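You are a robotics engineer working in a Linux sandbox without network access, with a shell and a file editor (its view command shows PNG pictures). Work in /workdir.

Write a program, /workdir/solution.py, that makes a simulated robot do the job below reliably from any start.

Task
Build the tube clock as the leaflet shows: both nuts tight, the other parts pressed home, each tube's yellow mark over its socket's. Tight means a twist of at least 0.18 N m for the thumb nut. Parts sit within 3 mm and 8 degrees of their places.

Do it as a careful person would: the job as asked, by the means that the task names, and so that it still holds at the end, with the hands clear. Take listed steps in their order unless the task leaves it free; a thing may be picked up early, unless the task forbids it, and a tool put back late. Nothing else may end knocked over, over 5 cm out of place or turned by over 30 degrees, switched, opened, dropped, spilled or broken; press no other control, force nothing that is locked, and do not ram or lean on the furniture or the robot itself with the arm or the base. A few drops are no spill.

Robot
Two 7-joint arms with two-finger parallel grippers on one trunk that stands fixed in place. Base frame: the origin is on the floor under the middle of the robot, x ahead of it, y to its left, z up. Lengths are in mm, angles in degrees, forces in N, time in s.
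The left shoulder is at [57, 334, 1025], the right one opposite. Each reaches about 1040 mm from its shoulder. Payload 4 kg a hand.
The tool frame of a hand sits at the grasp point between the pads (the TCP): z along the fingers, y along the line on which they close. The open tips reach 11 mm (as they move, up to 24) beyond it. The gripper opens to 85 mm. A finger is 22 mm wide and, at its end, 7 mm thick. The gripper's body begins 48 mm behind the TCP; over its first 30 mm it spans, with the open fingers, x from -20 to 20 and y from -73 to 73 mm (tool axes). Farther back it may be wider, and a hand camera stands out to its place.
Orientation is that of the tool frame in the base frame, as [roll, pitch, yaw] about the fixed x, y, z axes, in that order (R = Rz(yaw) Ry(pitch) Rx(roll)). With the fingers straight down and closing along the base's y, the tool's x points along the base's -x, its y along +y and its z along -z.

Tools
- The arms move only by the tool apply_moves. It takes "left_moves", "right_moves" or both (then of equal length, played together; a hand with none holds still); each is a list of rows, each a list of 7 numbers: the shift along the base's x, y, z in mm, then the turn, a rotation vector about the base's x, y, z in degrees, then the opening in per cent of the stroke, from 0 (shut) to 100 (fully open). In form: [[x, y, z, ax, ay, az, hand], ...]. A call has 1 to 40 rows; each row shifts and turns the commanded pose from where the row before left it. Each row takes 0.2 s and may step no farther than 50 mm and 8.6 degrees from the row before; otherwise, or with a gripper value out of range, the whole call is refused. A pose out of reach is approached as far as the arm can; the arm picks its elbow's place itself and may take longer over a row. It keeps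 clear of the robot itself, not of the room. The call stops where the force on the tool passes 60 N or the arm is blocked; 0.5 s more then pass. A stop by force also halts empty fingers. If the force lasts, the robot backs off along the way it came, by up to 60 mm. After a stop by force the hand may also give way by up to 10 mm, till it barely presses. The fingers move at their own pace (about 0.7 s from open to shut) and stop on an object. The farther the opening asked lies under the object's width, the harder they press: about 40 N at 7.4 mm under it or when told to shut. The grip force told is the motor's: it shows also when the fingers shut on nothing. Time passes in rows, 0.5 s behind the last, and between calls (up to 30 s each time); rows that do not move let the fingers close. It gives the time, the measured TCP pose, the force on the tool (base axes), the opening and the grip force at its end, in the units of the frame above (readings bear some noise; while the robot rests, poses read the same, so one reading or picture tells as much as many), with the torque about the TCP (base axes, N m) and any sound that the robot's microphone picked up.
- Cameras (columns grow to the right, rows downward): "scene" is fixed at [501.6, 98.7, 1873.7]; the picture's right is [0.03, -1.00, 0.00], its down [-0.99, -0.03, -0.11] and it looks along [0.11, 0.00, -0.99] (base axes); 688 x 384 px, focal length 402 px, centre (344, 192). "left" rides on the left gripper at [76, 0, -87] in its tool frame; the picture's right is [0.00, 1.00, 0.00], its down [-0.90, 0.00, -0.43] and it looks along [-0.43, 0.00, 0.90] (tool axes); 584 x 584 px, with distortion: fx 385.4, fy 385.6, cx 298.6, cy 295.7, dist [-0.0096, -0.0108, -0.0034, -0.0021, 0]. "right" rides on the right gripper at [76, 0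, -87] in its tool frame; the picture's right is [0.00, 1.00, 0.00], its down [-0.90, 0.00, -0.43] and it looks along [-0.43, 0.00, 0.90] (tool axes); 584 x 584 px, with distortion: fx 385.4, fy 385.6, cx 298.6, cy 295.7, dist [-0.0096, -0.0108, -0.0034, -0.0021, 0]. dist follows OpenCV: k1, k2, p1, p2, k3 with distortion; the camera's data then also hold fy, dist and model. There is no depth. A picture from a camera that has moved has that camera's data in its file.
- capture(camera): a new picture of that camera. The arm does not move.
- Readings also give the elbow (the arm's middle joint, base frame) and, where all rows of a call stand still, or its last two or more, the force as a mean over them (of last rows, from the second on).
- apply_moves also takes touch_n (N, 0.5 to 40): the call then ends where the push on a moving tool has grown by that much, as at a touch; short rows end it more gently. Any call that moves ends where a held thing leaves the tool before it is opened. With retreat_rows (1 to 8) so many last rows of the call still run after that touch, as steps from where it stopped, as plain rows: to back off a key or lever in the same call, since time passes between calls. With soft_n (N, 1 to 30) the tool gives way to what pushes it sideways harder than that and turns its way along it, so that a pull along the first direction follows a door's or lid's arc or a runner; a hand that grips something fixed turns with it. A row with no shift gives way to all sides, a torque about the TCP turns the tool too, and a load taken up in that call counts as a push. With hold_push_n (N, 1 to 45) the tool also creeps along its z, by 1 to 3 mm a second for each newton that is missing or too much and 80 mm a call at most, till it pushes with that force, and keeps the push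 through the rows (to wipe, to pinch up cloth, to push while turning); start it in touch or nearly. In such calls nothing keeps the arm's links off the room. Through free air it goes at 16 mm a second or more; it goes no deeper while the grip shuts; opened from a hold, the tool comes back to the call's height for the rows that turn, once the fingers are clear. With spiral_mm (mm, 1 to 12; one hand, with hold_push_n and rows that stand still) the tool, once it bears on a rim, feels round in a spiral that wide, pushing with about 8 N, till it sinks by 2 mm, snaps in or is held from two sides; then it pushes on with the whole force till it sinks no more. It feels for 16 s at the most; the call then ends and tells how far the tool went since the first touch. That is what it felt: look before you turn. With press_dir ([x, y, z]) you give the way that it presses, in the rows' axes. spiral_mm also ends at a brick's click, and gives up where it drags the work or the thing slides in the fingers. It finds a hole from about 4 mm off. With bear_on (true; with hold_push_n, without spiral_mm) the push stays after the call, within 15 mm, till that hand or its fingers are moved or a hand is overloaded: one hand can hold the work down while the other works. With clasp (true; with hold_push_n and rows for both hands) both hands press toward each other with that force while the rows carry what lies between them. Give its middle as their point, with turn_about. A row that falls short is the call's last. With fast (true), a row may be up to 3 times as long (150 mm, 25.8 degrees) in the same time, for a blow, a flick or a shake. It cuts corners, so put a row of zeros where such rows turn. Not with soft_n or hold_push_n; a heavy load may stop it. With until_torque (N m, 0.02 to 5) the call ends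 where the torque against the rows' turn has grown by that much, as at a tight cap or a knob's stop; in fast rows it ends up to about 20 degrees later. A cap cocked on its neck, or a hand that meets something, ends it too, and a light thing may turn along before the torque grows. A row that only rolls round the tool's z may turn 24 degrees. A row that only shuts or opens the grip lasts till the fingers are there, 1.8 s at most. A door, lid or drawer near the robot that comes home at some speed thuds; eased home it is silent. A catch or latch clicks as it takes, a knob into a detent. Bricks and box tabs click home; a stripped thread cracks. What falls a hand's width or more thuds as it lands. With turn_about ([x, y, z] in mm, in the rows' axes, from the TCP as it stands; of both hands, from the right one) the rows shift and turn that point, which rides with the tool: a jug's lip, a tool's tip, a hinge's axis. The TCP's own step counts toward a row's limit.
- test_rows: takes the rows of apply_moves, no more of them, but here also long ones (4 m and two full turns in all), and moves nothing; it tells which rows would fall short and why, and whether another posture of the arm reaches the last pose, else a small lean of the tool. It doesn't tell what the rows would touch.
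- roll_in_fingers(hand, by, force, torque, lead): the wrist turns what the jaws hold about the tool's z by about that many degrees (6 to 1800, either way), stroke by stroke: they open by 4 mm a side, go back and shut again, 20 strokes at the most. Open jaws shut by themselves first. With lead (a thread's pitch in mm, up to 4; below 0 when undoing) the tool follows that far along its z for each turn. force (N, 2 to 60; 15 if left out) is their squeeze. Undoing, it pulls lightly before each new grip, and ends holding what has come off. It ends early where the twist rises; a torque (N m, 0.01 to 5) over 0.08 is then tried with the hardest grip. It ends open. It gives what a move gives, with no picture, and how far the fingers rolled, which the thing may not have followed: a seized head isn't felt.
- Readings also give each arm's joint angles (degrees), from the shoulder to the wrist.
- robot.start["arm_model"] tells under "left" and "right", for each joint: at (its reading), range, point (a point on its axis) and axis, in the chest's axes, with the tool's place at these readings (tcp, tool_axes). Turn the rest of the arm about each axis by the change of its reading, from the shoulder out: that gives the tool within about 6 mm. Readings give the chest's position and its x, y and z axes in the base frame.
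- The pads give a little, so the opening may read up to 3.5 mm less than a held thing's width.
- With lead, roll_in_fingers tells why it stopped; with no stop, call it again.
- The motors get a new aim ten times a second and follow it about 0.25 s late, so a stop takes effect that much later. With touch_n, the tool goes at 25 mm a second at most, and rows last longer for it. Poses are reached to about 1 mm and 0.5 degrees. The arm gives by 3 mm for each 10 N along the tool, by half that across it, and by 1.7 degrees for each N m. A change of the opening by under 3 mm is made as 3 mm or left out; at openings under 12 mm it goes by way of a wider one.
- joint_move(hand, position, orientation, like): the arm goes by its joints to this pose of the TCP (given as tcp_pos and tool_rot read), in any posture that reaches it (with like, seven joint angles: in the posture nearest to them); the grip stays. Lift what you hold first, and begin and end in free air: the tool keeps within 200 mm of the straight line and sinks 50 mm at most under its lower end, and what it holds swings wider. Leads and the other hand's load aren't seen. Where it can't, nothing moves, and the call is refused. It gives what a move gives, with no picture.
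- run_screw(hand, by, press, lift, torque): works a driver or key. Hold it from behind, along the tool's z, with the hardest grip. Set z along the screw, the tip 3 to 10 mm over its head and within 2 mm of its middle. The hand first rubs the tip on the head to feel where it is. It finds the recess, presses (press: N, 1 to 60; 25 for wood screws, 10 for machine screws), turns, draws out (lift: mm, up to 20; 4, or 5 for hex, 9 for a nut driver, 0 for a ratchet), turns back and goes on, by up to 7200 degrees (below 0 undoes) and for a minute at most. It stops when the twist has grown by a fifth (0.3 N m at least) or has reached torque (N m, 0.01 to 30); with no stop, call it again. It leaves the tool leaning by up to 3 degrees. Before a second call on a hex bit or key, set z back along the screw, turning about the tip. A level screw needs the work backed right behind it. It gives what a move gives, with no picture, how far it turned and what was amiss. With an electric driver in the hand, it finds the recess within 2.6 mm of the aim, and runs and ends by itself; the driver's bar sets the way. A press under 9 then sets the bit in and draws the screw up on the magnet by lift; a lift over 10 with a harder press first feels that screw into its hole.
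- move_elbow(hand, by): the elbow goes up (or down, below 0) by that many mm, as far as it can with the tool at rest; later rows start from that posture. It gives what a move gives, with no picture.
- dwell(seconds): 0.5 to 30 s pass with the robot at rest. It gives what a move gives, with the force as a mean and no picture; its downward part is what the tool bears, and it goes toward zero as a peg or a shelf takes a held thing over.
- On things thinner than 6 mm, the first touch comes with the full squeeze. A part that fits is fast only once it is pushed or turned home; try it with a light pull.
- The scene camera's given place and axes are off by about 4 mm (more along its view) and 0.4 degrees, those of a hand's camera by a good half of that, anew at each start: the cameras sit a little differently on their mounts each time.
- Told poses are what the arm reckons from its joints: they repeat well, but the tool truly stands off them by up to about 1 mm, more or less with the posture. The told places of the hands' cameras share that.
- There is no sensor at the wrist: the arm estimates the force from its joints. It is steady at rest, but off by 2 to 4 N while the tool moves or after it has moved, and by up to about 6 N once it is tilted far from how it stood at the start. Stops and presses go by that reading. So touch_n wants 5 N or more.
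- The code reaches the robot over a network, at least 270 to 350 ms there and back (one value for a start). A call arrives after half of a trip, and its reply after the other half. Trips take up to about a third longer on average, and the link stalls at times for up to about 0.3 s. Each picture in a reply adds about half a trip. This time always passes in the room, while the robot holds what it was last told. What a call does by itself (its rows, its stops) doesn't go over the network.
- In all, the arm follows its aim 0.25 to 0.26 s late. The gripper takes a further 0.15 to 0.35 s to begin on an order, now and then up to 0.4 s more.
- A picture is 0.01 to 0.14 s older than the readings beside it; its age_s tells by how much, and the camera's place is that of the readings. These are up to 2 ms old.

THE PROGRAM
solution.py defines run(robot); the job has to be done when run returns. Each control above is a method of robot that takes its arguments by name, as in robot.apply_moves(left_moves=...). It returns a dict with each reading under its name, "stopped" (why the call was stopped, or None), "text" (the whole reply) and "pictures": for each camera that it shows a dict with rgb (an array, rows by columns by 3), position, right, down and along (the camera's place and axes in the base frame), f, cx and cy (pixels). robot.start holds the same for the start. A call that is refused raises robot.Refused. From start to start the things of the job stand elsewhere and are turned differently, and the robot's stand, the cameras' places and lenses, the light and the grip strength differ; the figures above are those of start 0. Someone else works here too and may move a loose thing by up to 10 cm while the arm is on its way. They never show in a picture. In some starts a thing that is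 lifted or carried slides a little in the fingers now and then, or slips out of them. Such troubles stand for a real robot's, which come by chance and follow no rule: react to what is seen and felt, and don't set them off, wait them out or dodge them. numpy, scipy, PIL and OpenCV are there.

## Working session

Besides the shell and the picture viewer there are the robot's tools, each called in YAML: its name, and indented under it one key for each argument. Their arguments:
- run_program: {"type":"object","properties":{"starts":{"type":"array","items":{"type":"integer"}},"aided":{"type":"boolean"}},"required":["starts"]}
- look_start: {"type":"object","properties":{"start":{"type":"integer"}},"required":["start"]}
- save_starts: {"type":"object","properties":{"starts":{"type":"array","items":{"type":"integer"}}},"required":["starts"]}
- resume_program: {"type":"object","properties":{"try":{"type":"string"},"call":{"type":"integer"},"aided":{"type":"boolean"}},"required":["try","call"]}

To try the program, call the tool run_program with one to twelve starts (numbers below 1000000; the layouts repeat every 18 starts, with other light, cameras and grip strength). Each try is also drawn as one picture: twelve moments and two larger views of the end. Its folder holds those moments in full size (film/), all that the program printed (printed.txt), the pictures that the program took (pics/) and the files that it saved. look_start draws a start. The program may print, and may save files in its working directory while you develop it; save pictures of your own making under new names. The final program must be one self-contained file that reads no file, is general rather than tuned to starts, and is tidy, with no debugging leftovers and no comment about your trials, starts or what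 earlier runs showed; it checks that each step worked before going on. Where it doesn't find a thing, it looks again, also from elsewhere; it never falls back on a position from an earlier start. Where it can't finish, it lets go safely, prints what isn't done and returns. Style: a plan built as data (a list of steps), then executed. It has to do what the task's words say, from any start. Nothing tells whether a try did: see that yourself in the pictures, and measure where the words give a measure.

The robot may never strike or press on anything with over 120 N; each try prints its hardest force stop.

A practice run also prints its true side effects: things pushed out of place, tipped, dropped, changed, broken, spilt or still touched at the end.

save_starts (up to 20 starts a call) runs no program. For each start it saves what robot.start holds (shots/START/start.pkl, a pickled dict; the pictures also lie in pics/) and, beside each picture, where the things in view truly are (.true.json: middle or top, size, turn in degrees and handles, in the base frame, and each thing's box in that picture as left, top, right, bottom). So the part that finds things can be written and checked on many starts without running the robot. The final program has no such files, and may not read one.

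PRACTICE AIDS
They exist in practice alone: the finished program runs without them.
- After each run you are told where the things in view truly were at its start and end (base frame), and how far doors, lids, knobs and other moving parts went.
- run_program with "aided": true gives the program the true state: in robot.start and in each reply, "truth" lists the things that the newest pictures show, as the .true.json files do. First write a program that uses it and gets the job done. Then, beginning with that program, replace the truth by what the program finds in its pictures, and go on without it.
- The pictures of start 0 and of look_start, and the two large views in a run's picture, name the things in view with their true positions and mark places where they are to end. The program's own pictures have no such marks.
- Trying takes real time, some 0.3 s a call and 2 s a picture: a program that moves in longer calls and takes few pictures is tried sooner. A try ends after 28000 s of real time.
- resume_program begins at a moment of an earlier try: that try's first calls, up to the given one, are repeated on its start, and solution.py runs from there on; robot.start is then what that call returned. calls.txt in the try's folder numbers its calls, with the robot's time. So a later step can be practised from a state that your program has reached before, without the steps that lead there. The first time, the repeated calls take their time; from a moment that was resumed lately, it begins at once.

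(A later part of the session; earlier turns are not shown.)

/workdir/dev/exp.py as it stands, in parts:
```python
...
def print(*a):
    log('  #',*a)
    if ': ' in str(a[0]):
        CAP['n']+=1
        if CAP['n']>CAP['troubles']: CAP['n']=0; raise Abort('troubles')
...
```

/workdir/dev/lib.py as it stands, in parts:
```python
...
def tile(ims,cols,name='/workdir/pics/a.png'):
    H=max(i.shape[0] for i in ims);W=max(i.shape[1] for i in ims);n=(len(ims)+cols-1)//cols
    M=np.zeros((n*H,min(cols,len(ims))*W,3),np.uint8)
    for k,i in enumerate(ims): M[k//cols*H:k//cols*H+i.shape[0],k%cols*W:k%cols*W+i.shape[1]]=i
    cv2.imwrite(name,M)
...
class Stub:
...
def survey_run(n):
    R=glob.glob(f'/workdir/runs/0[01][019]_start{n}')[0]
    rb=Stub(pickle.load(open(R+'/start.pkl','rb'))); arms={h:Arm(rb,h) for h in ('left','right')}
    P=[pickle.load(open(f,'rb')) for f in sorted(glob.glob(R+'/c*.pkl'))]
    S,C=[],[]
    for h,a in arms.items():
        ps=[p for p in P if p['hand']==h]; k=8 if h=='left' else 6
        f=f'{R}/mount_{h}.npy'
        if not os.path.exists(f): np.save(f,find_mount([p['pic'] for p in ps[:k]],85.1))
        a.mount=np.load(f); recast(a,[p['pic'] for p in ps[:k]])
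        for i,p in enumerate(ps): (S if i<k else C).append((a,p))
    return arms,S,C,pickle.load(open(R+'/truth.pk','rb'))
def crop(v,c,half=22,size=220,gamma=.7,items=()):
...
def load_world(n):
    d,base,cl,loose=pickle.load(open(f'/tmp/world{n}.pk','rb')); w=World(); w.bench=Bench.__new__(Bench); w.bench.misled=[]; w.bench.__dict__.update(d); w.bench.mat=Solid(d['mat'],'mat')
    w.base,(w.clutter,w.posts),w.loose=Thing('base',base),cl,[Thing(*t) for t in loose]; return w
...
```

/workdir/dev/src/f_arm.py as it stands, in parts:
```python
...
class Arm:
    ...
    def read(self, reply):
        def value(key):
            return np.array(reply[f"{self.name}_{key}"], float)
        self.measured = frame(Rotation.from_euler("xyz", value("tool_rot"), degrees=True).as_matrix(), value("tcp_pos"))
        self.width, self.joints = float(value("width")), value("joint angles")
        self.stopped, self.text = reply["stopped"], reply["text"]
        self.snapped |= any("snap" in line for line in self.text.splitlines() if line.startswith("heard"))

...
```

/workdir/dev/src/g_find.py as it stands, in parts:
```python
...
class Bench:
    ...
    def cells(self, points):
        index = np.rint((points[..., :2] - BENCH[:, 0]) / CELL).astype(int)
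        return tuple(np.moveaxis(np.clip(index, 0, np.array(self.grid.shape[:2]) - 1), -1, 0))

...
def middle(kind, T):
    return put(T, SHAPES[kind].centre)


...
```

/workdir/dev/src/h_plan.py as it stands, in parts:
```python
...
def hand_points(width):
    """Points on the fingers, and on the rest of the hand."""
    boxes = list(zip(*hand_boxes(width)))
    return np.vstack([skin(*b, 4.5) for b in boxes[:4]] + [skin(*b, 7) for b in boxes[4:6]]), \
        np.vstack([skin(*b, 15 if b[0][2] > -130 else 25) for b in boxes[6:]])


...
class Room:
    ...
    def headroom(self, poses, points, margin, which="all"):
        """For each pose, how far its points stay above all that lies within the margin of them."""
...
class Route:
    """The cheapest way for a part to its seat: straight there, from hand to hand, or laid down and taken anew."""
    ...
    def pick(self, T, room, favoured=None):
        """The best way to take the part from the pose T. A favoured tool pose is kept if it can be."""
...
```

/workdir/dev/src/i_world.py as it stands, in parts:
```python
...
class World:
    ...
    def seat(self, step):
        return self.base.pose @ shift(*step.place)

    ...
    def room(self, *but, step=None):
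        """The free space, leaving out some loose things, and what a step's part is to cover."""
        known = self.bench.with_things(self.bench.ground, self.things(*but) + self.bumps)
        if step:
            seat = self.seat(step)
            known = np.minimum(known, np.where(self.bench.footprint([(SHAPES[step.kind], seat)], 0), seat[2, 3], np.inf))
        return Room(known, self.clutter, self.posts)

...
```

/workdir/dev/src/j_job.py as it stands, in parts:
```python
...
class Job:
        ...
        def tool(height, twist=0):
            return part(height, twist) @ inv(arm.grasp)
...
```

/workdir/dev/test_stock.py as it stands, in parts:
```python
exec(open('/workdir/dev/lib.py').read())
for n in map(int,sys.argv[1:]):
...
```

```bash
cd /workdir; cat > /tmp/l7.py <<'E'
exec(open('/workdir/dev/lib.py').read())
ims=[]
for n in (25,35,23,19):
    R=glob.glob(f'/workdir/runs/0[01][019]_start{n}')[0]
    rb=Stub(pickle.load(open(R+'/start.pkl','rb'))); arms=[Arm(rb,'left'),Arm(rb,'right')]; arms[0].partner,arms[1].partner=arms[::-1]
    w=load_world(n); st=PLAN[2]; print(st.kind)
    t=[t for t in w.loose if t.kind=='power'][0]
    r=Route(arms,'power',w.seat(st),w.room(step=st)); room=w.room(t); p=r.pick(t.pose,room)
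    print(n,middle('power',t.pose),t.pose[:3,2],p.cost,p.tool[:3,3],p.tool[:3,2],p.tool[:3,1],p.gape)
    wd=r.holds.widths[p.hold]; f,b=hand_points(round(wd+p.gape))
    for wh in('known','all','posts'): print(wh,[room.headroom(p.tool[None],pts,m,wh).round(1) for pts,m in((f,0),(f,2),(b,0),(b,7))])
    m=np.maximum(room.maps['all'],room.maps['posts']); im=cv2.applyColorMap(np.clip((m-745)*2,0,255).astype(np.uint8),cv2.COLORMAP_JET)
    P=put(p.tool,np.vstack([f,b])); c=w.bench.cells(P)
    for (i,j),z in zip(zip(*c),P[:,2]):
        if z<870: im[i,j]=(255,255,255) if z>m[i,j] else (0,0,0)
    i,j=w.bench.cells(p.tool[:3,3]); im=cv2.copyMakeBorder(im,100,100,100,100,0)[i+20:i+180,j+20:j+180]
    ims.append(cv2.resize(im,None,fx=3,fy=3,interpolation=0)[::-1,::-1])
    print([ (t['name'],t['centre'],t['size']) for t in pickle.load(open(R+'/truth.pk','rb')) if 'gel' in t['name'] or 'power' in t['name']] if isinstance(pickle.load(open(R+'/truth.pk','rb')),list) else '')
tile(ims,2)
E
python3 /tmp/l7.py
```

```text
power
25 [ 624.04 -382.32  760.47] [-0.91 -0.41 -0.02] 41.837338828121474 [ 620.46 -384.09  784.23] [ 0.25  0.12 -0.96] [ 0.41 -0.91 -0.01] 16.0
known [array([-0.9], dtype=float32), array([-1.], dtype=float32), array([40.6], dtype=float32), array([40.6], dtype=float32)]
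all [array([-0.9], dtype=float32), array([-1.], dtype=float32), array([40.6], dtype=float32), array([-36.2], dtype=float32)]
posts [array([-0.9], dtype=float32), array([-1.], dtype=float32), array([40.6], dtype=float32), array([-36.2], dtype=float32)]
[('power module', [625.0, -382.0, 760.0], [32.0, 20.0, 22.0])]
power
35 [ 670.29 -410.87  760.69] [-0.03  1.   -0.  ] 18.465411981469376 [ 670.13 -401.26  782.01] [ 0.01 -0.5  -0.86] [-1.   -0.03  0.  ] 10.0
known [array([7.3], dtype=float32), array([7.3], dtype=float32), array([43.7], dtype=float32), array([43.7], dtype=float32)]
all [array([7.3], dtype=float32), array([7.3], dtype=float32), array([43.7], dtype=float32), array([38.2], dtype=float32)]
posts [array([7.3], dtype=float32), array([7.3], dtype=float32), array([43.7], dtype=float32), array([38.2], dtype=float32)]
[('power module', [670.0, -411.0, 760.0], [32.0, 20.0, 22.0])]
power
23 [ 654.99 -384.34  758.92] [ 0.38 -0.82 -0.43] 13.517961281748978 [ 651.92 -377.8   787.03] [ 0.03 -0.07 -1.  ] [-0.91 -0.42 -0.  ] 16.0
known [array([3.2], dtype=float32), array([3.2], dtype=float32), array([46.8], dtype=float32), array([46.8], dtype=float32)]
all [array([3.2], dtype=float32), array([3.2], dtype=float32), array([15.5], dtype=float32), array([15.5], dtype=float32)]
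posts [array([3.2], dtype=float32), array([3.2], dtype=float32), array([15.5], dtype=float32), array([15.5], dtype=float32)]
[('power module', [655.0, -384.0, 759.0], [32.0, 20.0, 22.0])]
power
19 [ 547.6  -467.7   770.22] [-0.   -0.57  0.82] 9.166436620133416 [ 556.67 -463.62  791.51] [-0.36 -0.1  -0.93] [-0.86  0.42  0.29] 16.0
known [array([10.6], dtype=float32), array([10.6], dtype=float32), array([43.1], dtype=float32), array([36.5], dtype=float32)]
all [array([10.6], dtype=float32), array([10.6], dtype=float32), array([19.8], dtype=float32), array([16.9], dtype=float32)]
posts [array([10.6], dtype=float32), array([10.6], dtype=float32), array([19.8], dtype=float32), array([16.9], dtype=float32)]
[('power module', [547.0, -469.0, 769.0], [32.0, 20.0, 22.0])]
```

View /workdir/pics/a.png

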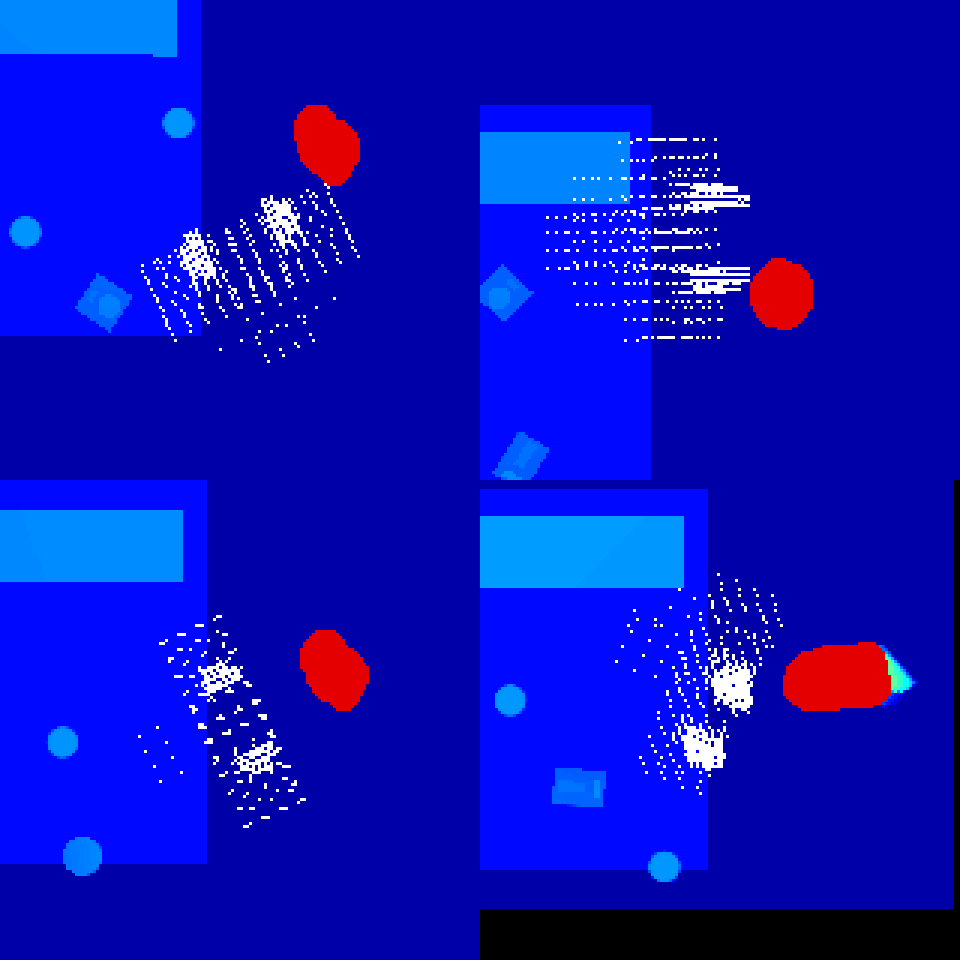

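```bash
cd /workdir; rm -rf dev/src_030; cp -r dev/src dev/src_030; df -h /workdir | tail -1; du -sh runs
```

```text
/dev/vda        252G   21G   61G  26% /
16G	runs
```

run_program:
  starts: [40,50,49,37,43,41,44,46,47]
  aided: true

```text
start 40: the program ran to its end; ended at 1825 s after 664 calls; force stops 0; side effects: none; picture: runs/030_start40/film.png
truly, at the start (base frame, mm): cover plate middle [667.0, -270.0, 776.0], turned -90.0 degrees; driver module middle [490.0, -19.0, 770.0], turned -77.0 degrees; timer module middle [469.0, -190.0, 769.0], turned -66.0 degrees; power module middle [475.0, -142.0, 773.0], turned -83.0 degrees; thumb nut middle [462.0, 73.0, 769.0], turned -18.0 degrees; setting knob middle [560.0, -226.0, 770.0], turned -90.0 degrees; colon lamp middle [512.0, 214.0, 793.0], turned -90.0 degrees; thumb nut middle [502.0, -367.0, 769.0], turned 109.0 degrees; setting knob middle [453.0, -357.0, 770.0], turned -66.0 degrees; colon lamp middle [582.0, 214.0, 793.0], turned -90.0 degrees; number tube middle [547.0, 365.0, 772.0], turned -10.0 degrees; number tube middle [661.0, 161.0, 772.0], turned -115.0 degrees; number tube middle [810.0, -27.0, 760.0], turned 159.0 degrees; number tube middle [660.0, 379.0, 772.0], turned -49.0 degrees; number tube middle [513.0, 131.0, 772.0], turned 57.0 degrees; number tube middle [461.0, 321.0, 771.0], turned -61.0 degrees
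truly, at the end (base frame, mm): cover plate middle [639.0, 2.0, 822.0], turned -90.0 degrees; driver module middle [639.0, 64.0, 802.0], turned -90.0 degrees; timer module middle [639.0, 1.0, 802.0], turned -90.0 degrees; power module middle [639.0, -62.0, 805.0], turned -89.0 degrees; thumb nut middle [639.0, 109.0, 832.0], turned -167.0 degrees; setting knob middle [639.0, 32.0, 835.0], turned -9.0 degrees; colon lamp middle [582.0, -43.0, 821.0], turned 60.0 degrees; thumb nut middle [639.0, -107.0, 832.0], turned 51.0 degrees; setting knob middle [639.0, -30.0, 835.0], turned 64.0 degrees; colon lamp middle [582.0, 45.0, 821.0], turned 154.0 degrees; number tube middle [582.0, -73.0, 829.0], turned -92.0 degrees; number tube middle [582.0, -102.0, 829.0], turned -92.0 degrees; number tube middle [582.0, -14.0, 829.0], turned -91.0 degrees; number tube middle [582.0, 15.0, 829.0], turned -93.0 degrees; number tube middle [582.0, 74.0, 829.0], turned -87.0 degrees; number tube middle [582.0, 103.0, 829.0], turned -91.0 degrees
truly, parts that move: blue press top turns from 0 (shut) to 20 (open) degrees: 0 at the start, 0 to 0 on the way, 0 at the end
ALL real 3478

start 50: the program ran to its end; ended at 1859 s after 738 calls; force stops 0; side effects: none; picture: runs/030_start50/film.png
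truly, at the start (base frame, mm): cover plate middle [717.0, -270.0, 776.0], turned -90.0 degrees; driver module middle [540.0, -200.0, 770.0], turned 9.0 degrees; timer module middle [530.0, -63.0, 769.0], turned 13.0 degrees; power module middle [650.0, -207.0, 773.0], turned -128.0 degrees; thumb nut middle [575.0, -156.0, 769.0], turned 0.0 degrees; setting knob middle [564.0, -409.0, 770.0], turned 15.0 degrees; colon lamp middle [562.0, 214.0, 793.0], turned -90.0 degrees; thumb nut middle [520.0, -291.0, 769.0], turned 166.0 degrees; setting knob middle [514.0, -366.0, 770.0], turned 99.0 degrees; colon lamp middle [632.0, 214.0, 793.0], turned -90.0 degrees; number tube middle [711.0, 162.0, 772.0], turned 175.0 degrees; number tube middle [730.0, 317.0, 772.0], turned -38.0 degrees; number tube middle [557.0, 143.0, 772.0], turned -179.0 degrees; number tube middle [598.0, 322.0, 772.0], turned 159.0 degrees; number tube middle [709.0, 241.0, 772.0], turned -73.0 degrees; number tube middle [580.0, 369.0, 784.0], turned -84.0 degrees
truly, at the end (base frame, mm): cover plate middle [690.0, -1.0, 822.0], turned -90.0 degrees; thumb nut middle [689.0, 108.0, 832.0], turned 23.0 degrees; setting knob middle [689.0, -31.0, 835.0], turned 154.0 degrees; colon lamp middle [632.0, -44.0, 821.0], turned 143.0 degrees; thumb nut middle [689.0, -108.0, 832.0], turned 107.0 degrees; setting knob middle [689.0, 31.0, 835.0], turned 17.0 degrees; colon lamp middle [632.0, 44.0, 821.0], turned 66.0 degrees; number tube middle [632.0, -15.0, 829.0], turned -87.0 degrees; number tube middle [632.0, 102.0, 829.0], turned -91.0 degrees; number tube middle [632.0, 14.0, 829.0], turned -93.0 degrees; number tube middle [601.0, 322.0, 772.0], turned 0.0 degrees; number tube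 middle [632.0, 73.0, 829.0], turned -92.0 degrees; number tube middle [583.0, 369.0, 782.0], turned -86.0 degrees; blue press top middle [631.0, -493.0, 850.0], turned to 0.0 degrees (shut 0.0, open 20.0); gel bottle cap middle [631.0, -493.0, 836.0], turned 154.0 degrees; hand gel bottle middle [631.0, -493.0, 794.0], turned 154.0 degrees
truly, parts that move: blue press top turns from 0 (shut) to 20 (open) degrees: 0 at the start, 0 to 0 on the way, 0 at the end
["tube 5 Abort('troubles')", "tube 6 Abort('troubles')"] real 3580

start 49: the program ran to its end; ended at 1891 s after 702 calls; force stops 0; side effects: none; picture: runs/030_start49/film.png
truly, at the start (base frame, mm): cover plate middle [717.0, -220.0, 776.0], turned -90.0 degrees; driver module middle [769.0, -51.0, 767.0], turned 35.0 degrees; timer module middle [533.0, -139.0, 769.0], turned 117.0 degrees; power module middle [514.0, -375.0, 767.0], turned 82.0 degrees; thumb nut middle [547.0, 5.0, 769.0], turned -144.0 degrees; setting knob middle [622.0, -180.0, 770.0], turned -172.0 degrees; colon lamp middle [562.0, 264.0, 793.0], turned -90.0 degrees; thumb nut middle [750.0, 33.0, 769.0], turned -150.0 degrees; setting knob middle [659.0, -316.0, 770.0], turned 38.0 degrees; colon lamp middle [632.0, 264.0, 793.0], turned -90.0 degrees; number tube middle [692.0, 445.0, 772.0], turned -53.0 degrees; number tube middle [691.0, 223.0, 772.0], turned -180.0 degrees; number tube middle [592.0, 388.0, 772.0], turned 0.0 degrees; number tube middle [735.0, 318.0, 772.0], turned 106.0 degrees; number tube middle [519.0, 77.0, 772.0], turned -179.0 degrees; number tube middle [700.0, 341.0, 772.0], turned 91.0 degrees
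truly, at the end (base frame, mm): cover plate middle [690.0, 51.0, 822.0], turned -90.0 degrees; thumb nut middle [690.0, 158.0, 832.0], turned -42.0 degrees; setting knob middle [690.0, 81.0, 835.0], turned 153.0 degrees; thumb nut middle [690.0, -58.0, 832.0], turned 7.0 degrees; setting knob middle [690.0, 19.0, 835.0], turned 73.0 degrees; number tube middle [633.0, 123.0, 829.0], turned -94.0 degrees; number tube middle [633.0, 64.0, 829.0], turned -91.0 degrees; number tube middle [593.0, 388.0, 772.0], turned 0.0 degrees; number tube middle [633.0, -24.0, 829.0], turned -87.0 degrees; number tube middle [633.0, 152.0, 829.0], turned -90.0 degrees; number tube middle [633.0, 35.0, 829.0], turned -87.0 degrees; blue press top middle [631.0, -443.0, 850.0], turned to 0.0 degrees (shut 0.0, open 20.0); hand gel bottle middle [631.0, -443.0, 794.0], turned 154.0 degrees
truly, parts that move: blue press top turns from 0 (shut) to 20 (open) degrees: 0 at the start, 0 to 0 on the way, 0 at the end
["tube 6 Abort('troubles')"] real 3657

start 37: the program ran to its end; ended at 1664 s after 628 calls; force stops 0; side effects: none; picture: runs/030_start37/film.png
truly, at the start (base frame, mm): cover plate middle [667.0, -320.0, 776.0], turned -90.0 degrees; driver module middle [510.0, -372.0, 770.0], turned -93.0 degrees; timer module middle [522.0, -251.0, 769.0], turned -93.0 degrees; power module middle [547.0, -469.0, 769.0], turned -126.0 degrees; thumb nut middle [503.0, -129.0, 769.0], turned -89.0 degrees; setting knob middle [568.0, -326.0, 770.0], turned 87.0 degrees; colon lamp middle [512.0, 164.0, 793.0], turned -90.0 degrees; thumb nut middle [496.0, -49.0, 769.0], turned -153.0 degrees; setting knob middle [457.0, -429.0, 770.0], turned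 -117.0 degrees; colon lamp middle [582.0, 164.0, 793.0], turned -90.0 degrees; number tube middle [682.0, 143.0, 772.0], turned -144.0 degrees; number tube middle [640.0, 208.0, 772.0], turned -135.0 degrees; number tube middle [515.0, 4.0, 772.0], turned 98.0 degrees; number tube middle [628.0, 282.0, 772.0], turned -57.0 degrees; number tube middle [520.0, 86.0, 772.0], turned -158.0 degrees; number tube middle [679.0, 275.0, 772.0], turned -91.0 degrees
truly, at the end (base frame, mm): cover plate middle [640.0, -50.0, 822.0], turned -90.0 degrees; thumb nut middle [640.0, 58.0, 832.0], turned -106.0 degrees; setting knob middle [640.0, -81.0, 835.0], turned 180.0 degrees; colon lamp middle [583.0, -94.0, 821.0], turned 139.0 degrees; thumb nut middle [639.0, -158.0, 832.0], turned 129.0 degrees; setting knob middle [640.0, -19.0, 835.0], turned -146.0 degrees; colon lamp middle [583.0, -6.0, 821.0], turned 168.0 degrees; number tube middle [583.0, -64.0, 829.0], turned -87.0 degrees; number tube middle [583.0, 53.0, 829.0], turned -92.0 degrees; number tube middle [583.0, -35.0, 829.0], turned -92.0 degrees; number tube middle [582.0, -152.0, 829.0], turned -87.0 degrees; number tube middle [582.0, -123.0, 829.0], turned -94.0 degrees; number tube middle [583.0, 24.0, 829.0], turned -92.0 degrees; blue press top middle [581.0, -543.0, 850.0], turned to 0.0 degrees (shut 0.0, open 20.0); gel bottle cap middle [581.0, -543.0, 836.0], turned 154.0 degrees; hand gel bottle middle [581.0, -543.0, 794.0], turned 154.0 degrees
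truly, parts that move: blue press top turns from 0 (shut) to 20 (open) degrees: 0 at the start, 0 to 0 on the way, 0 at the end
ALL real 3295

start 43: the program ran to its end; ended at 1984 s after 778 calls; force stops 0; side effects: none; picture: runs/030_start43/film.png
truly, at the start (base frame, mm): cover plate middle [767.0, -220.0, 776.0], turned -90.0 degrees; driver module middle [604.0, -69.0, 770.0], turned -153.0 degrees; timer module middle [578.0, -293.0, 769.0], turned 57.0 degrees; power module middle [625.0, -382.0, 760.0], turned 114.0 degrees; thumb nut middle [613.0, 12.0, 769.0], turned 83.0 degrees; setting knob middle [625.0, -241.0, 770.0], turned -124.0 degrees; colon lamp middle [612.0, 264.0, 793.0], turned -90.0 degrees; thumb nut middle [705.0, -123.0, 769.0], turned -136.0 degrees; setting knob middle [698.0, -343.0, 770.0], turned 94.0 degrees; colon lamp middle [682.0, 264.0, 793.0], turned -90.0 degrees; number tube middle [751.0, 364.0, 772.0], turned -137.0 degrees; number tube middle [855.0, 163.0, 760.0], turned -138.0 degrees; number tube middle [617.0, 74.0, 772.0], turned -94.0 degrees; number tube middle [775.0, 240.0, 772.0], turned -6.0 degrees; number tube middle [566.0, 163.0, 772.0], turned 13.0 degrees; number tube middle [585.0, 218.0, 772.0], turned 13.0 degrees
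truly, at the end (base frame, mm): cover plate middle [710.0, 48.0, 822.0], turned -90.0 degrees; thumb nut middle [710.0, -59.0, 832.0], turned -165.0 degrees; setting knob middle [711.0, 80.0, 835.0], turned -176.0 degrees; colon lamp middle [654.0, 5.0, 821.0], turned 130.0 degrees; thumb nut middle [712.0, 157.0, 832.0], turned -62.0 degrees; setting knob middle [711.0, 18.0, 835.0], turned 157.0 degrees; colon lamp middle [654.0, 93.0, 821.0], turned 32.0 degrees; number tube middle [654.0, 123.0, 829.0], turned -90.0 degrees; number tube middle [653.0, -53.0, 829.0], turned -87.0 degrees; number tube middle [654.0, 64.0, 829.0], turned -90.0 degrees; number tube middle [653.0, -24.0, 829.0], turned -90.0 degrees; number tube middle [655.0, 152.0, 829.0], turned -89.0 degrees; number tube middle [654.0, 35.0, 829.0], turned -87.0 degrees; blue press top middle [681.0, -443.0, 850.0], turned to 0.0 degrees (shut 0.0, open 20.0); gel bottle cap middle [681.0, -443.0, 836.0], turned 154.0 degrees; hand gel bottle middle [681.0, -443.0, 794.0], turned 154.0 degrees
truly, parts that move: blue press top turns from 0 (shut) to 20 (open) degrees: 0 at the start, 0 to 0 on the way, 0 at the end
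ALL real 3776

start 41: the program ran to its end; ended at 2022 s after 823 calls; force stops 0; side effects: none; picture: runs/030_start41/film.png
truly, at the start (base frame, mm): cover plate middle [767.0, -220.0, 776.0], turned -90.0 degrees; driver module middle [583.0, -3.0, 770.0], turned 46.0 degrees; timer module middle [674.0, -140.0, 769.0], turned -106.0 degrees; power module middle [655.0, -384.0, 759.0], turned 25.0 degrees; thumb nut middle [560.0, -274.0, 769.0], turned -137.0 degrees; setting knob middle [636.0, -261.0, 770.0], turned 139.0 degrees; colon lamp middle [612.0, 264.0, 793.0], turned -90.0 degrees; thumb nut middle [574.0, -155.0, 769.0], turned 25.0 degrees; setting knob middle [626.0, -187.0, 770.0], turned 70.0 degrees; colon lamp middle [682.0, 264.0, 793.0], turned -90.0 degrees; number tube middle [790.0, 305.0, 772.0], turned -149.0 degrees; number tube middle [715.0, 296.0, 772.0], turned 3.0 degrees; number tube middle [822.0, 196.0, 767.0], turned -8.0 degrees; number tube middle [740.0, 238.0, 772.0], turned 5.0 degrees; number tube middle [584.0, 136.0, 772.0], turned -105.0 degrees; number tube middle [809.0, 476.0, 766.0], turned 39.0 degrees
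truly, at the end (base frame, mm): cover plate middle [709.0, 48.0, 822.0], turned -91.0 degrees; thumb nut middle [709.0, -59.0, 832.0], turned -23.0 degrees; setting knob middle [711.0, 80.0, 835.0], turned -106.0 degrees; colon lamp middle [654.0, 93.0, 821.0], turned -173.0 degrees; thumb nut middle [712.0, 157.0, 832.0], turned 31.0 degrees; setting knob middle [710.0, 18.0, 835.0], turned 39.0 degrees; colon lamp middle [653.0, 5.0, 821.0], turned 113.0 degrees; number tube middle [654.0, 123.0, 829.0], turned -90.0 degrees; number tube middle [652.0, -24.0, 829.0], turned -89.0 degrees; number tube middle [652.0, -53.0, 829.0], turned -89.0 degrees; number tube middle [653.0, 64.0, 829.0], turned -87.0 degrees; number tube middle [654.0, 152.0, 829.0], turned -91.0 degrees; number tube middle [809.0, 477.0, 766.0], turned 37.0 degrees; blue press top middle [681.0, -443.0, 850.0], turned to 0.0 degrees (shut 0.0, open 20.0); gel bottle cap middle [681.0, -443.0, 836.0], turned 154.0 degrees; hand gel bottle middle [681.0, -443.0, 794.0], turned 154.0 degrees
truly, parts that move: blue press top turns from 0 (shut) to 20 (open) degrees: 0 at the start, 0 to 0 on the way, 0 at the end
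["tube 4 Abort('troubles')"] real 4033

start 44: the program ran to its end; ended at 1505 s after 613 calls; force stops 0; side effects: none; picture: runs/030_start44/film.png
truly, at the start (base frame, mm): cover plate middle [717.0, -220.0, 776.0], turned -90.0 degrees; driver module middle [513.0, 51.0, 770.0], turned -34.0 degrees; timer module middle [539.0, -49.0, 769.0], turned 59.0 degrees; power module middle [647.0, -155.0, 773.0], turned 81.0 degrees; thumb nut middle [771.0, 10.0, 762.0], turned -22.0 degrees; setting knob middle [667.0, -358.0, 770.0], turned 82.0 degrees; colon lamp middle [562.0, 264.0, 793.0], turned -90.0 degrees; thumb nut middle [548.0, -246.0, 769.0], turned 167.0 degrees; setting knob middle [513.0, -328.0, 770.0], turned -94.0 degrees; colon lamp middle [632.0, 264.0, 793.0], turned -90.0 degrees; number tube middle [702.0, 236.0, 772.0], turned -58.0 degrees; number tube middle [697.0, 401.0, 772.0], turned 116.0 degrees; number tube middle [687.0, 341.0, 772.0], turned -129.0 degrees; number tube middle [571.0, 141.0, 772.0], turned -134.0 degrees; number tube middle [652.0, 213.0, 772.0], turned -61.0 degrees; number tube middle [754.0, 93.0, 772.0], turned -99.0 degrees
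truly, at the end (base frame, mm): cover plate middle [690.0, 50.0, 822.0], turned -90.0 degrees; thumb nut middle [772.0, 11.0, 762.0], turned -22.0 degrees; setting knob middle [690.0, 19.0, 835.0], turned -171.0 degrees; colon lamp middle [633.0, 6.0, 821.0], turned 166.0 degrees; thumb nut middle [689.0, 158.0, 832.0], turned 61.0 degrees; setting knob middle [690.0, 81.0, 835.0], turned 35.0 degrees; colon lamp middle [633.0, 94.0, 821.0], turned 114.0 degrees; number tube middle [632.0, 153.0, 829.0], turned -88.0 degrees; number tube middle [633.0, 36.0, 829.0], turned -93.0 degrees; number tube middle [633.0, 65.0, 829.0], turned -90.0 degrees; number tube middle [633.0, -23.0, 829.0], turned -89.0 degrees; number tube middle [633.0, 124.0, 829.0], turned -92.0 degrees; number tube middle [753.0, 93.0, 772.0], turned 180.0 degrees; blue press top middle [631.0, -443.0, 850.0], turned to 0.0 degrees (shut 0.0, open 20.0); gel bottle cap middle [631.0, -443.0, 836.0], turned 154.0 degrees; hand gel bottle middle [631.0, -443.0, 794.0], turned 154.0 degrees
truly, parts that move: blue press top turns from 0 (shut) to 20 (open) degrees: 0 at the start, 0 to 0 on the way, 0 at the end
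["thumb nut 2 Abort('troubles')", "tube 6 Abort('troubles')"] real 2870

start 46: the program ran to its end; ended at 1982 s after 866 calls; force stops 0; side effects: none; picture: runs/030_start46/film.png
truly, at the start (base frame, mm): cover plate middle [767.0, -220.0, 776.0], turned -90.0 degrees; driver module middle [810.0, 47.0, 770.0], turned 104.0 degrees; timer module middle [563.0, -18.0, 769.0], turned 162.0 degrees; power module middle [558.0, -286.0, 773.0], turned -67.0 degrees; thumb nut middle [697.0, -273.0, 769.0], turned 64.0 degrees; setting knob middle [701.0, -397.0, 758.0], turned 11.0 degrees; colon lamp middle [612.0, 264.0, 793.0], turned -90.0 degrees; thumb nut middle [822.0, -35.0, 762.0], turned -72.0 degrees; setting knob middle [617.0, -310.0, 770.0], turned -31.0 degrees; colon lamp middle [682.0, 264.0, 793.0], turned -90.0 degrees; number tube middle [597.0, 183.0, 772.0], turned -107.0 degrees; number tube middle [654.0, 346.0, 772.0], turned -15.0 degrees; number tube middle [578.0, 434.0, 772.0], turned 142.0 degrees; number tube middle [759.0, 492.0, 760.0], turned -118.0 degrees; number tube middle [711.0, 327.0, 772.0], turned 173.0 degrees; number tube middle [680.0, 216.0, 772.0], turned -111.0 degrees
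truly, at the end (base frame, mm): cover plate middle [704.0, 48.0, 822.0], turned -91.0 degrees; driver module middle [704.0, 111.0, 802.0], turned -90.0 degrees; timer module middle [704.0, 48.0, 802.0], turned -90.0 degrees; power module middle [704.0, -15.0, 805.0], turned -90.0 degrees; thumb nut middle [704.0, 156.0, 832.0], turned 158.0 degrees; setting knob middle [704.0, 17.0, 835.0], turned 174.0 degrees; colon lamp middle [647.0, 4.0, 821.0], turned -45.0 degrees; thumb nut middle [822.0, -36.0, 760.0], turned -72.0 degrees; setting knob middle [704.0, 79.0, 835.0], turned -49.0 degrees; colon lamp middle [647.0, 92.0, 821.0], turned -74.0 degrees; number tube middle [647.0, 34.0, 829.0], turned -90.0 degrees; number tube middle [647.0, -54.0, 829.0], turned -91.0 degrees; number tube middle [647.0, 122.0, 829.0], turned -90.0 degrees; number tube middle [647.0, 151.0, 829.0], turned -89.0 degrees; number tube middle [647.0, -25.0, 829.0], turned -91.0 degrees; number tube middle [647.0, 63.0, 829.0], turned -91.0 degrees
truly, parts that move: blue press top turns from 0 (shut) to 20 (open) degrees: 0 at the start, 0 to 0 on the way, 0 at the end
["thumb nut 2 Abort('troubles')"] real 3829

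start 47: the program ran to its end; ended at 1838 s after 709 calls; force stops 0; side effects: none; picture: runs/030_start47/film.png
truly, at the start (base frame, mm): cover plate middle [667.0, -170.0, 776.0], turned -90.0 degrees; driver module middle [516.0, -244.0, 770.0], turned 175.0 degrees; timer module middle [609.0, -307.0, 769.0], turned -39.0 degrees; power module middle [543.0, -345.0, 760.0], turned 152.0 degrees; thumb nut middle [574.0, -68.0, 769.0], turned 57.0 degrees; setting knob middle [582.0, -191.0, 770.0], turned -34.0 degrees; colon lamp middle [512.0, 314.0, 793.0], turned -90.0 degrees; thumb nut middle [493.0, -7.0, 769.0], turned 104.0 degrees; setting knob middle [598.0, -242.0, 770.0], turned 9.0 degrees; colon lamp middle [582.0, 314.0, 793.0], turned -90.0 degrees; number tube middle [667.0, 485.0, 772.0], turned -109.0 degrees; number tube middle [680.0, 333.0, 772.0], turned -118.0 degrees; number tube middle [476.0, 409.0, 772.0], turned 174.0 degrees; number tube middle [484.0, 160.0, 772.0], turned -16.0 degrees; number tube middle [536.0, 544.0, 762.0], turned -3.0 degrees; number tube middle [665.0, 431.0, 772.0], turned -15.0 degrees
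truly, at the end (base frame, mm): cover plate middle [640.0, 100.0, 822.0], turned -90.0 degrees; timer module middle [640.0, 100.0, 802.0], turned -90.0 degrees; power module middle [640.0, 37.0, 805.0], turned -90.0 degrees; thumb nut middle [640.0, -8.0, 832.0], turned -73.0 degrees; setting knob middle [640.0, 131.0, 835.0], turned -163.0 degrees; colon lamp middle [583.0, 144.0, 821.0], turned 128.0 degrees; thumb nut middle [640.0, 208.0, 832.0], turned -74.0 degrees; setting knob middle [640.0, 69.0, 835.0], turned -52.0 degrees; colon lamp middle [583.0, 56.0, 821.0], turned 129.0 degrees; number tube middle [583.0, 114.0, 829.0], turned -91.0 degrees; number tube middle [583.0, 26.0, 829.0], turned -86.0 degrees; number tube middle [583.0, -3.0, 829.0], turned -91.0 degrees; number tube middle [583.0, 202.0, 829.0], turned -89.0 degrees; number tube middle [583.0, 173.0, 829.0], turned -94.0 degrees; number tube middle [583.0, 85.0, 829.0], turned -90.0 degrees; blue press top middle [581.0, -393.0, 850.0], turned to 0.0 degrees (shut 0.0, open 20.0)
truly, parts that move: blue press top turns from 0 (shut) to 20 (open) degrees: 0 at the start, 0 to 0 on the way, 0 at the end
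ALL real 3524
```

```bash
cd /workdir; cat dev/troubles.sh dev/brief.sh; bash dev/troubles.sh 030
```

```text
# troubles.sh RUN: troubles per try
for d in $(ls -d runs/$1_start* | sort -V); do echo "-- $d grip $(grep -oE ' w [0-9.]+ [0-9]{2} ' $d/log.txt | awk '{print $3}' | sort | uniq -c | sort -rn | head -1 | awk '{print $2}')"; awk '/^[0-9]+ /{n=$1} /^  # [a-z ]+( [0-9])?: /{sub(/^  # /,""); if($0==last){c++} else {if(last)printf "%s%s\n",(c?" x" c+1:""),""; printf "  %s %s",n,substr($0,1,90); c=0}; last=$0} END{if(last)print (c?" x" c+1:"")}' $d/log.txt; done
# brief.sh RUN [from-pattern] [to-pattern]: log without plain moves
awk -v a="${2:-== state}" -v b="${3:-ZZZZ}" '$0~a{on=1} on&&$0~b{exit} on' runs/$1*/log.txt | grep -v -E '^[0-9]+ apply [lr] \[' | cut -c1-${W:-190}
-- runs/030_start37 grip 32
-- runs/030_start40 grip 41
-- runs/030_start41 grip 38
  540 tube 4: the fingers missed the tube x3
  645 tube 4: the tube has shifted in the fingers
-- runs/030_start43 grip 24
  362 knob 2: the knob isn't in the right hand as it should be
  470 tube 1: the tube isn't where it was
-- runs/030_start44 grip 24
  123 cover plate: the plate isn't in the right hand as it should be
  209 thumb nut 2: the nut isn't where it was
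  225 thumb nut 2: something is in the way of the fingers at the nut x2
  251 thumb nut 2: the nut lies where the fingers can't get at it
  589 tube 6: the tube lies where the fingers can't get at it x4
-- runs/030_start46 grip 37
  109 timer module: the fingers missed the timer
  271 thumb nut 2: the nut isn't where it was x4
  728 tube 5: the fingers missed the tube
  789 tube 6: the fingers missed the tube
-- runs/030_start47 grip 45
  389 tube 1: the tube has shifted in the fingers
  435 tube 2: the tube has shifted in the fingers x2
-- runs/030_start49 grip 38
  216 thumb nut 2: the nut isn't where it was
  427 tube 2: the hands can't pass the tube
  445 tube 2: the tube has shifted in the fingers
  584 tube 5: the hands can't pass the tube
  638 tube 6: the tube isn't where it was x4
-- runs/030_start50 grip 44
  525 tube 5: the tube isn't where it was
  576 tube 5: the fingers missed the tube x2
  635 tube 5: the tube isn't where it was
  638 tube 6: the tube isn't where it was x4
```

```bash
cd /workdir; bash dev/brief.sh 030_start41 "state.*tube 4" "state.*tube 5" | cut -c1-170 | head -120
```

```text
== state 531 tube 4 real 3015
  pick 21.0 left tilt 15 w 18.0 gape 6.0 flaw 0.9 0s
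  pick 24.1 left tilt 15 w 20.2 gape 16.0 flaw 0.2 0s
  pick 18.4 left tilt 30 w 70.0 gape 16.0 flaw 3.0 0s
  locate 533 tube 8 [  1.8  -2.1  -4.5 -15.9  10.7   4.5] 0.73 err [ 0.1 -2.8  5.1] tilt 109/89 yaw -19.0/44 0s
  pick 19.4 left tilt 15 w 70.0 gape 16.0 flaw 3.0 1s
  locate 535 tube 8 [-0.5 -1.1  1.1  4.1 -0.8  3.5] 0.63 err [ 1.1 -2.3  4.8] tilt 109/91 yaw -19.0/48 0s
  pick 19.0 left tilt 30 w 70.0 gape 16.0 flaw 3.0 0s
537 apply l touch_n=8 [821.3, 188.4, 782.3] F [-0.2, -1.1, 0.9] M [0.05, -0.22, 0.07] w 85.3 0 J [33, 32, -4, 64, -69] t 1458
  # tube 4: the fingers missed the tube
  locate 547 tube 135 [ 10.4   2.3   4.6 -15.7 -11.2 -37.5] 0.44 err [-10.8  -4.4  11.1] tilt 108/72 yaw -28.0/10 4s
== state 581 survey real 3142
  stock ra[611 342]0.94 ra[681 342]0.84 tu[714 294]1.01 tu[808 476]0.65 tu[827 189]0.56
  pick 21.0 left tilt 15 w 18.0 gape 6.0 flaw 0.9 0s
  pick 23.8 left tilt 50 w 18.0 gape 10.0 flaw 1.0 0s
  pick 20.7 left tilt 16 w 18.0 gape 10.0 flaw 0.1 0s
  locate 583 tube 8 [ 0.1  1.1 -6.2 -3.3 -0.8 -0.3] 0.9 err [-0.4  0.1 -3.2] tilt 91/87 yaw 3.0/-139 0s
  pick inf 0s
  locate 587 tube 135 [ -0.8  -0.4   6.5  18.8 -81.9   2.8] 0.83 err [-0.8 -0.4  1.1] tilt 91/90 yaw 3.0/11 3s
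  pick 22.2 left tilt 0 w 20.2 gape 16.0 flaw 8.8 0s
  locate 589 tube 8 [ 0.7  0.4 -0.1 -1.3  6.8  0.1] 0.84 err [-0.1  0.   1. ] tilt 91/90 yaw 3.0/11 0s
  pick 22.2 left tilt 0 w 20.2 gape 16.0 flaw 8.8 0s
  locate 591 tube 8 [  -0.    -0.2   -1.    20.4 -100.6   -0.1] 0.89 err [ 0.1 -0.1  0.1] tilt 91/90 yaw 3.0/11 0s
  pick 21.8 left tilt 0 w 20.2 gape 16.0 flaw 8.8 0s
593 apply l touch_n=8 [710.8, 317.0, 800.1] F [-0.1, -2.6, -0.2] M [0.18, -0.24, 0.16] w 36.0 0 J [-11, 54, 11, 66, 72] t 1566
  # tube 4: the fingers missed the tube
  locate 603 tube 135 [-2.1 -0.8 10.5  0.2 -2.1  0.6] 0.77 err [-0.6  0.2  0.6] tilt 91/90 yaw -118.0/16 3s
  pick 23.8 left tilt 50 w 18.0 gape 10.0 flaw 1.0 0s
  pick 20.7 left tilt 16 w 18.0 gape 10.0 flaw 0.1 0s
  pick 21.8 left tilt 0 w 20.2 gape 16.0 flaw 8.8 0s
  locate 605 tube 8 [ 0.1  0.1 -0.3  0.8 -2.8  0.4] 0.84 err [-0.3  0.4  0.3] tilt 91/90 yaw -118.0/17 0s
  pick 21.8 left tilt 0 w 20.2 gape 16.0 flaw 8.8 0s
  locate 607 tube 8 [ 0.1 -0.1  0.6 -2.4 12.4 -0.1] 0.89 err [-0.3  0.2  0.6] tilt 91/90 yaw -118.0/11 0s
  pick 21.8 left tilt 0 w 20.2 gape 16.0 flaw 8.8 0s
609 apply l touch_n=8 [708.6, 316.9, 801.2] F [-1.4, -2.5, -1.3] M [0.41, -0.44, 0.08] w 36.0 0 J [-18, 54, 17, 68, 68] t 1595
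  # tube 4: the fingers missed the tube
  locate 620 tube 135 [ 17.6   3.7  10.7 -16.   78.9  -1.2] 0.79 err [-0.9  0.7  0.5] tilt 91/90 yaw 10.0/11 2s
  pick 23.8 left tilt 50 w 18.0 gape 10.0 flaw 1.0 0s
  pick 20.7 left tilt 16 w 18.0 gape 10.0 flaw 0.1 0s
  pick 5.4 left tilt 0 w 20.2 gape 10.0 flaw 0.2 0s
  locate 622 tube 8 [ 0.8 -0.9  9.3 12.7  5.1 -0.2] 0.91 err [-0.7  0.7  1.8] tilt 91/103 yaw 10.0/12 0s
  pick 4.6 left tilt 2 w 20.2 gape 16.0 flaw 0.0 0s
  locate 624 tube 8 [ -0.1   0.7  -9.6 -19.2  33.7   3.8] 0.97 err [-0.9  0.4  0.5] tilt 91/90 yaw 10.0/9 0s
  pick 5.5 left tilt 0 w 20.2 gape 10.0 flaw 0.2 0s
626 apply l touch_n=8 [726.4, 320.0, 792.9] F [-0.5, -1.5, 0.0] M [0.27, -0.18, 0.26] w 29.9 0 J [-23, 49, 22, 70, 70] t 1623
  grasp [629] [ 0.3 -0.  -0.1 -0.  -0.  -0.9] 0.69 err [-0.4  0.5  0.3] tilt 91/89 yaw 11.0/10 0s
  move pass
  grasp [633, 634] [-1.6  0.3 -1.5  0.  -3.9 -0.5] 0.63 err [ 0.3 -0.2 -0.5] tilt 29/29 yaw -34.0/-65 1s
636 apply r touch_n=8 [564.8, -162.7, 929.4] F [0.4, -0.2, 2.5] M [-0.13, 0.23, 0.11] w 34.0 0 J [-49, 99, 7, 36, 126] t 1645
  grasp [640, 641] [ -0.2   0.1   0.   -0.4   0.5 -66. ] 0.64 err [ 0.8 -0.   0.2] tilt 29/29 yaw -34.0/-5 1s
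  move seat
  post True az -45 dip 21 far 265
  base 646 [ 0.5 -0.  -0.4 -0. ] 0.71 [684.4  49.1 762.3] []
  watch 647 [ 0.8  0.3  0.4  0.  -0.1 -0.1]
  grasp [646, 647] [-0.1 -0.3 -0.2  0.6 -0.2 31.3] 0.72 err [-0.5 -0.5  0.3] tilt 1/0 yaw -123.0/-122 1s
  # tube 4: the tube has shifted in the fingers
Traceback (most recent call last):
  File "/workdir/dev/src/j_job.py", line 547, in carry_out
    return self.install(step)
           ~~~~~~~~~~~~^^^^^^
  File "/workdir/dev/src/j_job.py", line 509, in install
    watched = self.enter(arm, step, spin)
  File "/workdir/dev/src/j_job.py", line 359, in enter
    raise Trouble(f"the {step.kind} has shifted in the fingers")
<run_path>.Trouble: the tube has shifted in the fingers

During handling of the above exception, another exception occurred:

Traceback (most recent call last):
  File "<string>", line 101, in drive
  File "/workdir/dev/src/j_job.py", line 549, in carry_out
    print(f"{step.name}: {trouble}")
    ~~~~~^^^^^^^^^^^^^^^^^^^^^^^^^^^
  File "<string>", line 11, in print
<run_path>.Abort: troubles

  grasp [650] [ 0.1  0.1 -0.   0.   0.1 -0. ] 0.74 err [0.6 0.4 0.2] tilt 49/50 yaw -84.0/-83 0s
651 apply r touch_n=8 [621.9, -159.4, 809.6] F [-0.1, 1.4, 0.9] M [-0.3, 0.32, 0.01] w 18.7 38 J [-42, 79, -16, 49, 108] t 1682
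652 apply r touch_n=5 [622.1, -159.6, 803.9] F [0.3, 0.0, 4.2] M [-0.54, 0.34, -0.01] w 18.7 37 J [-42, 79, -16, 48, 108] t 1684
    > stopped in row 6 (right hand): TOUCH
```

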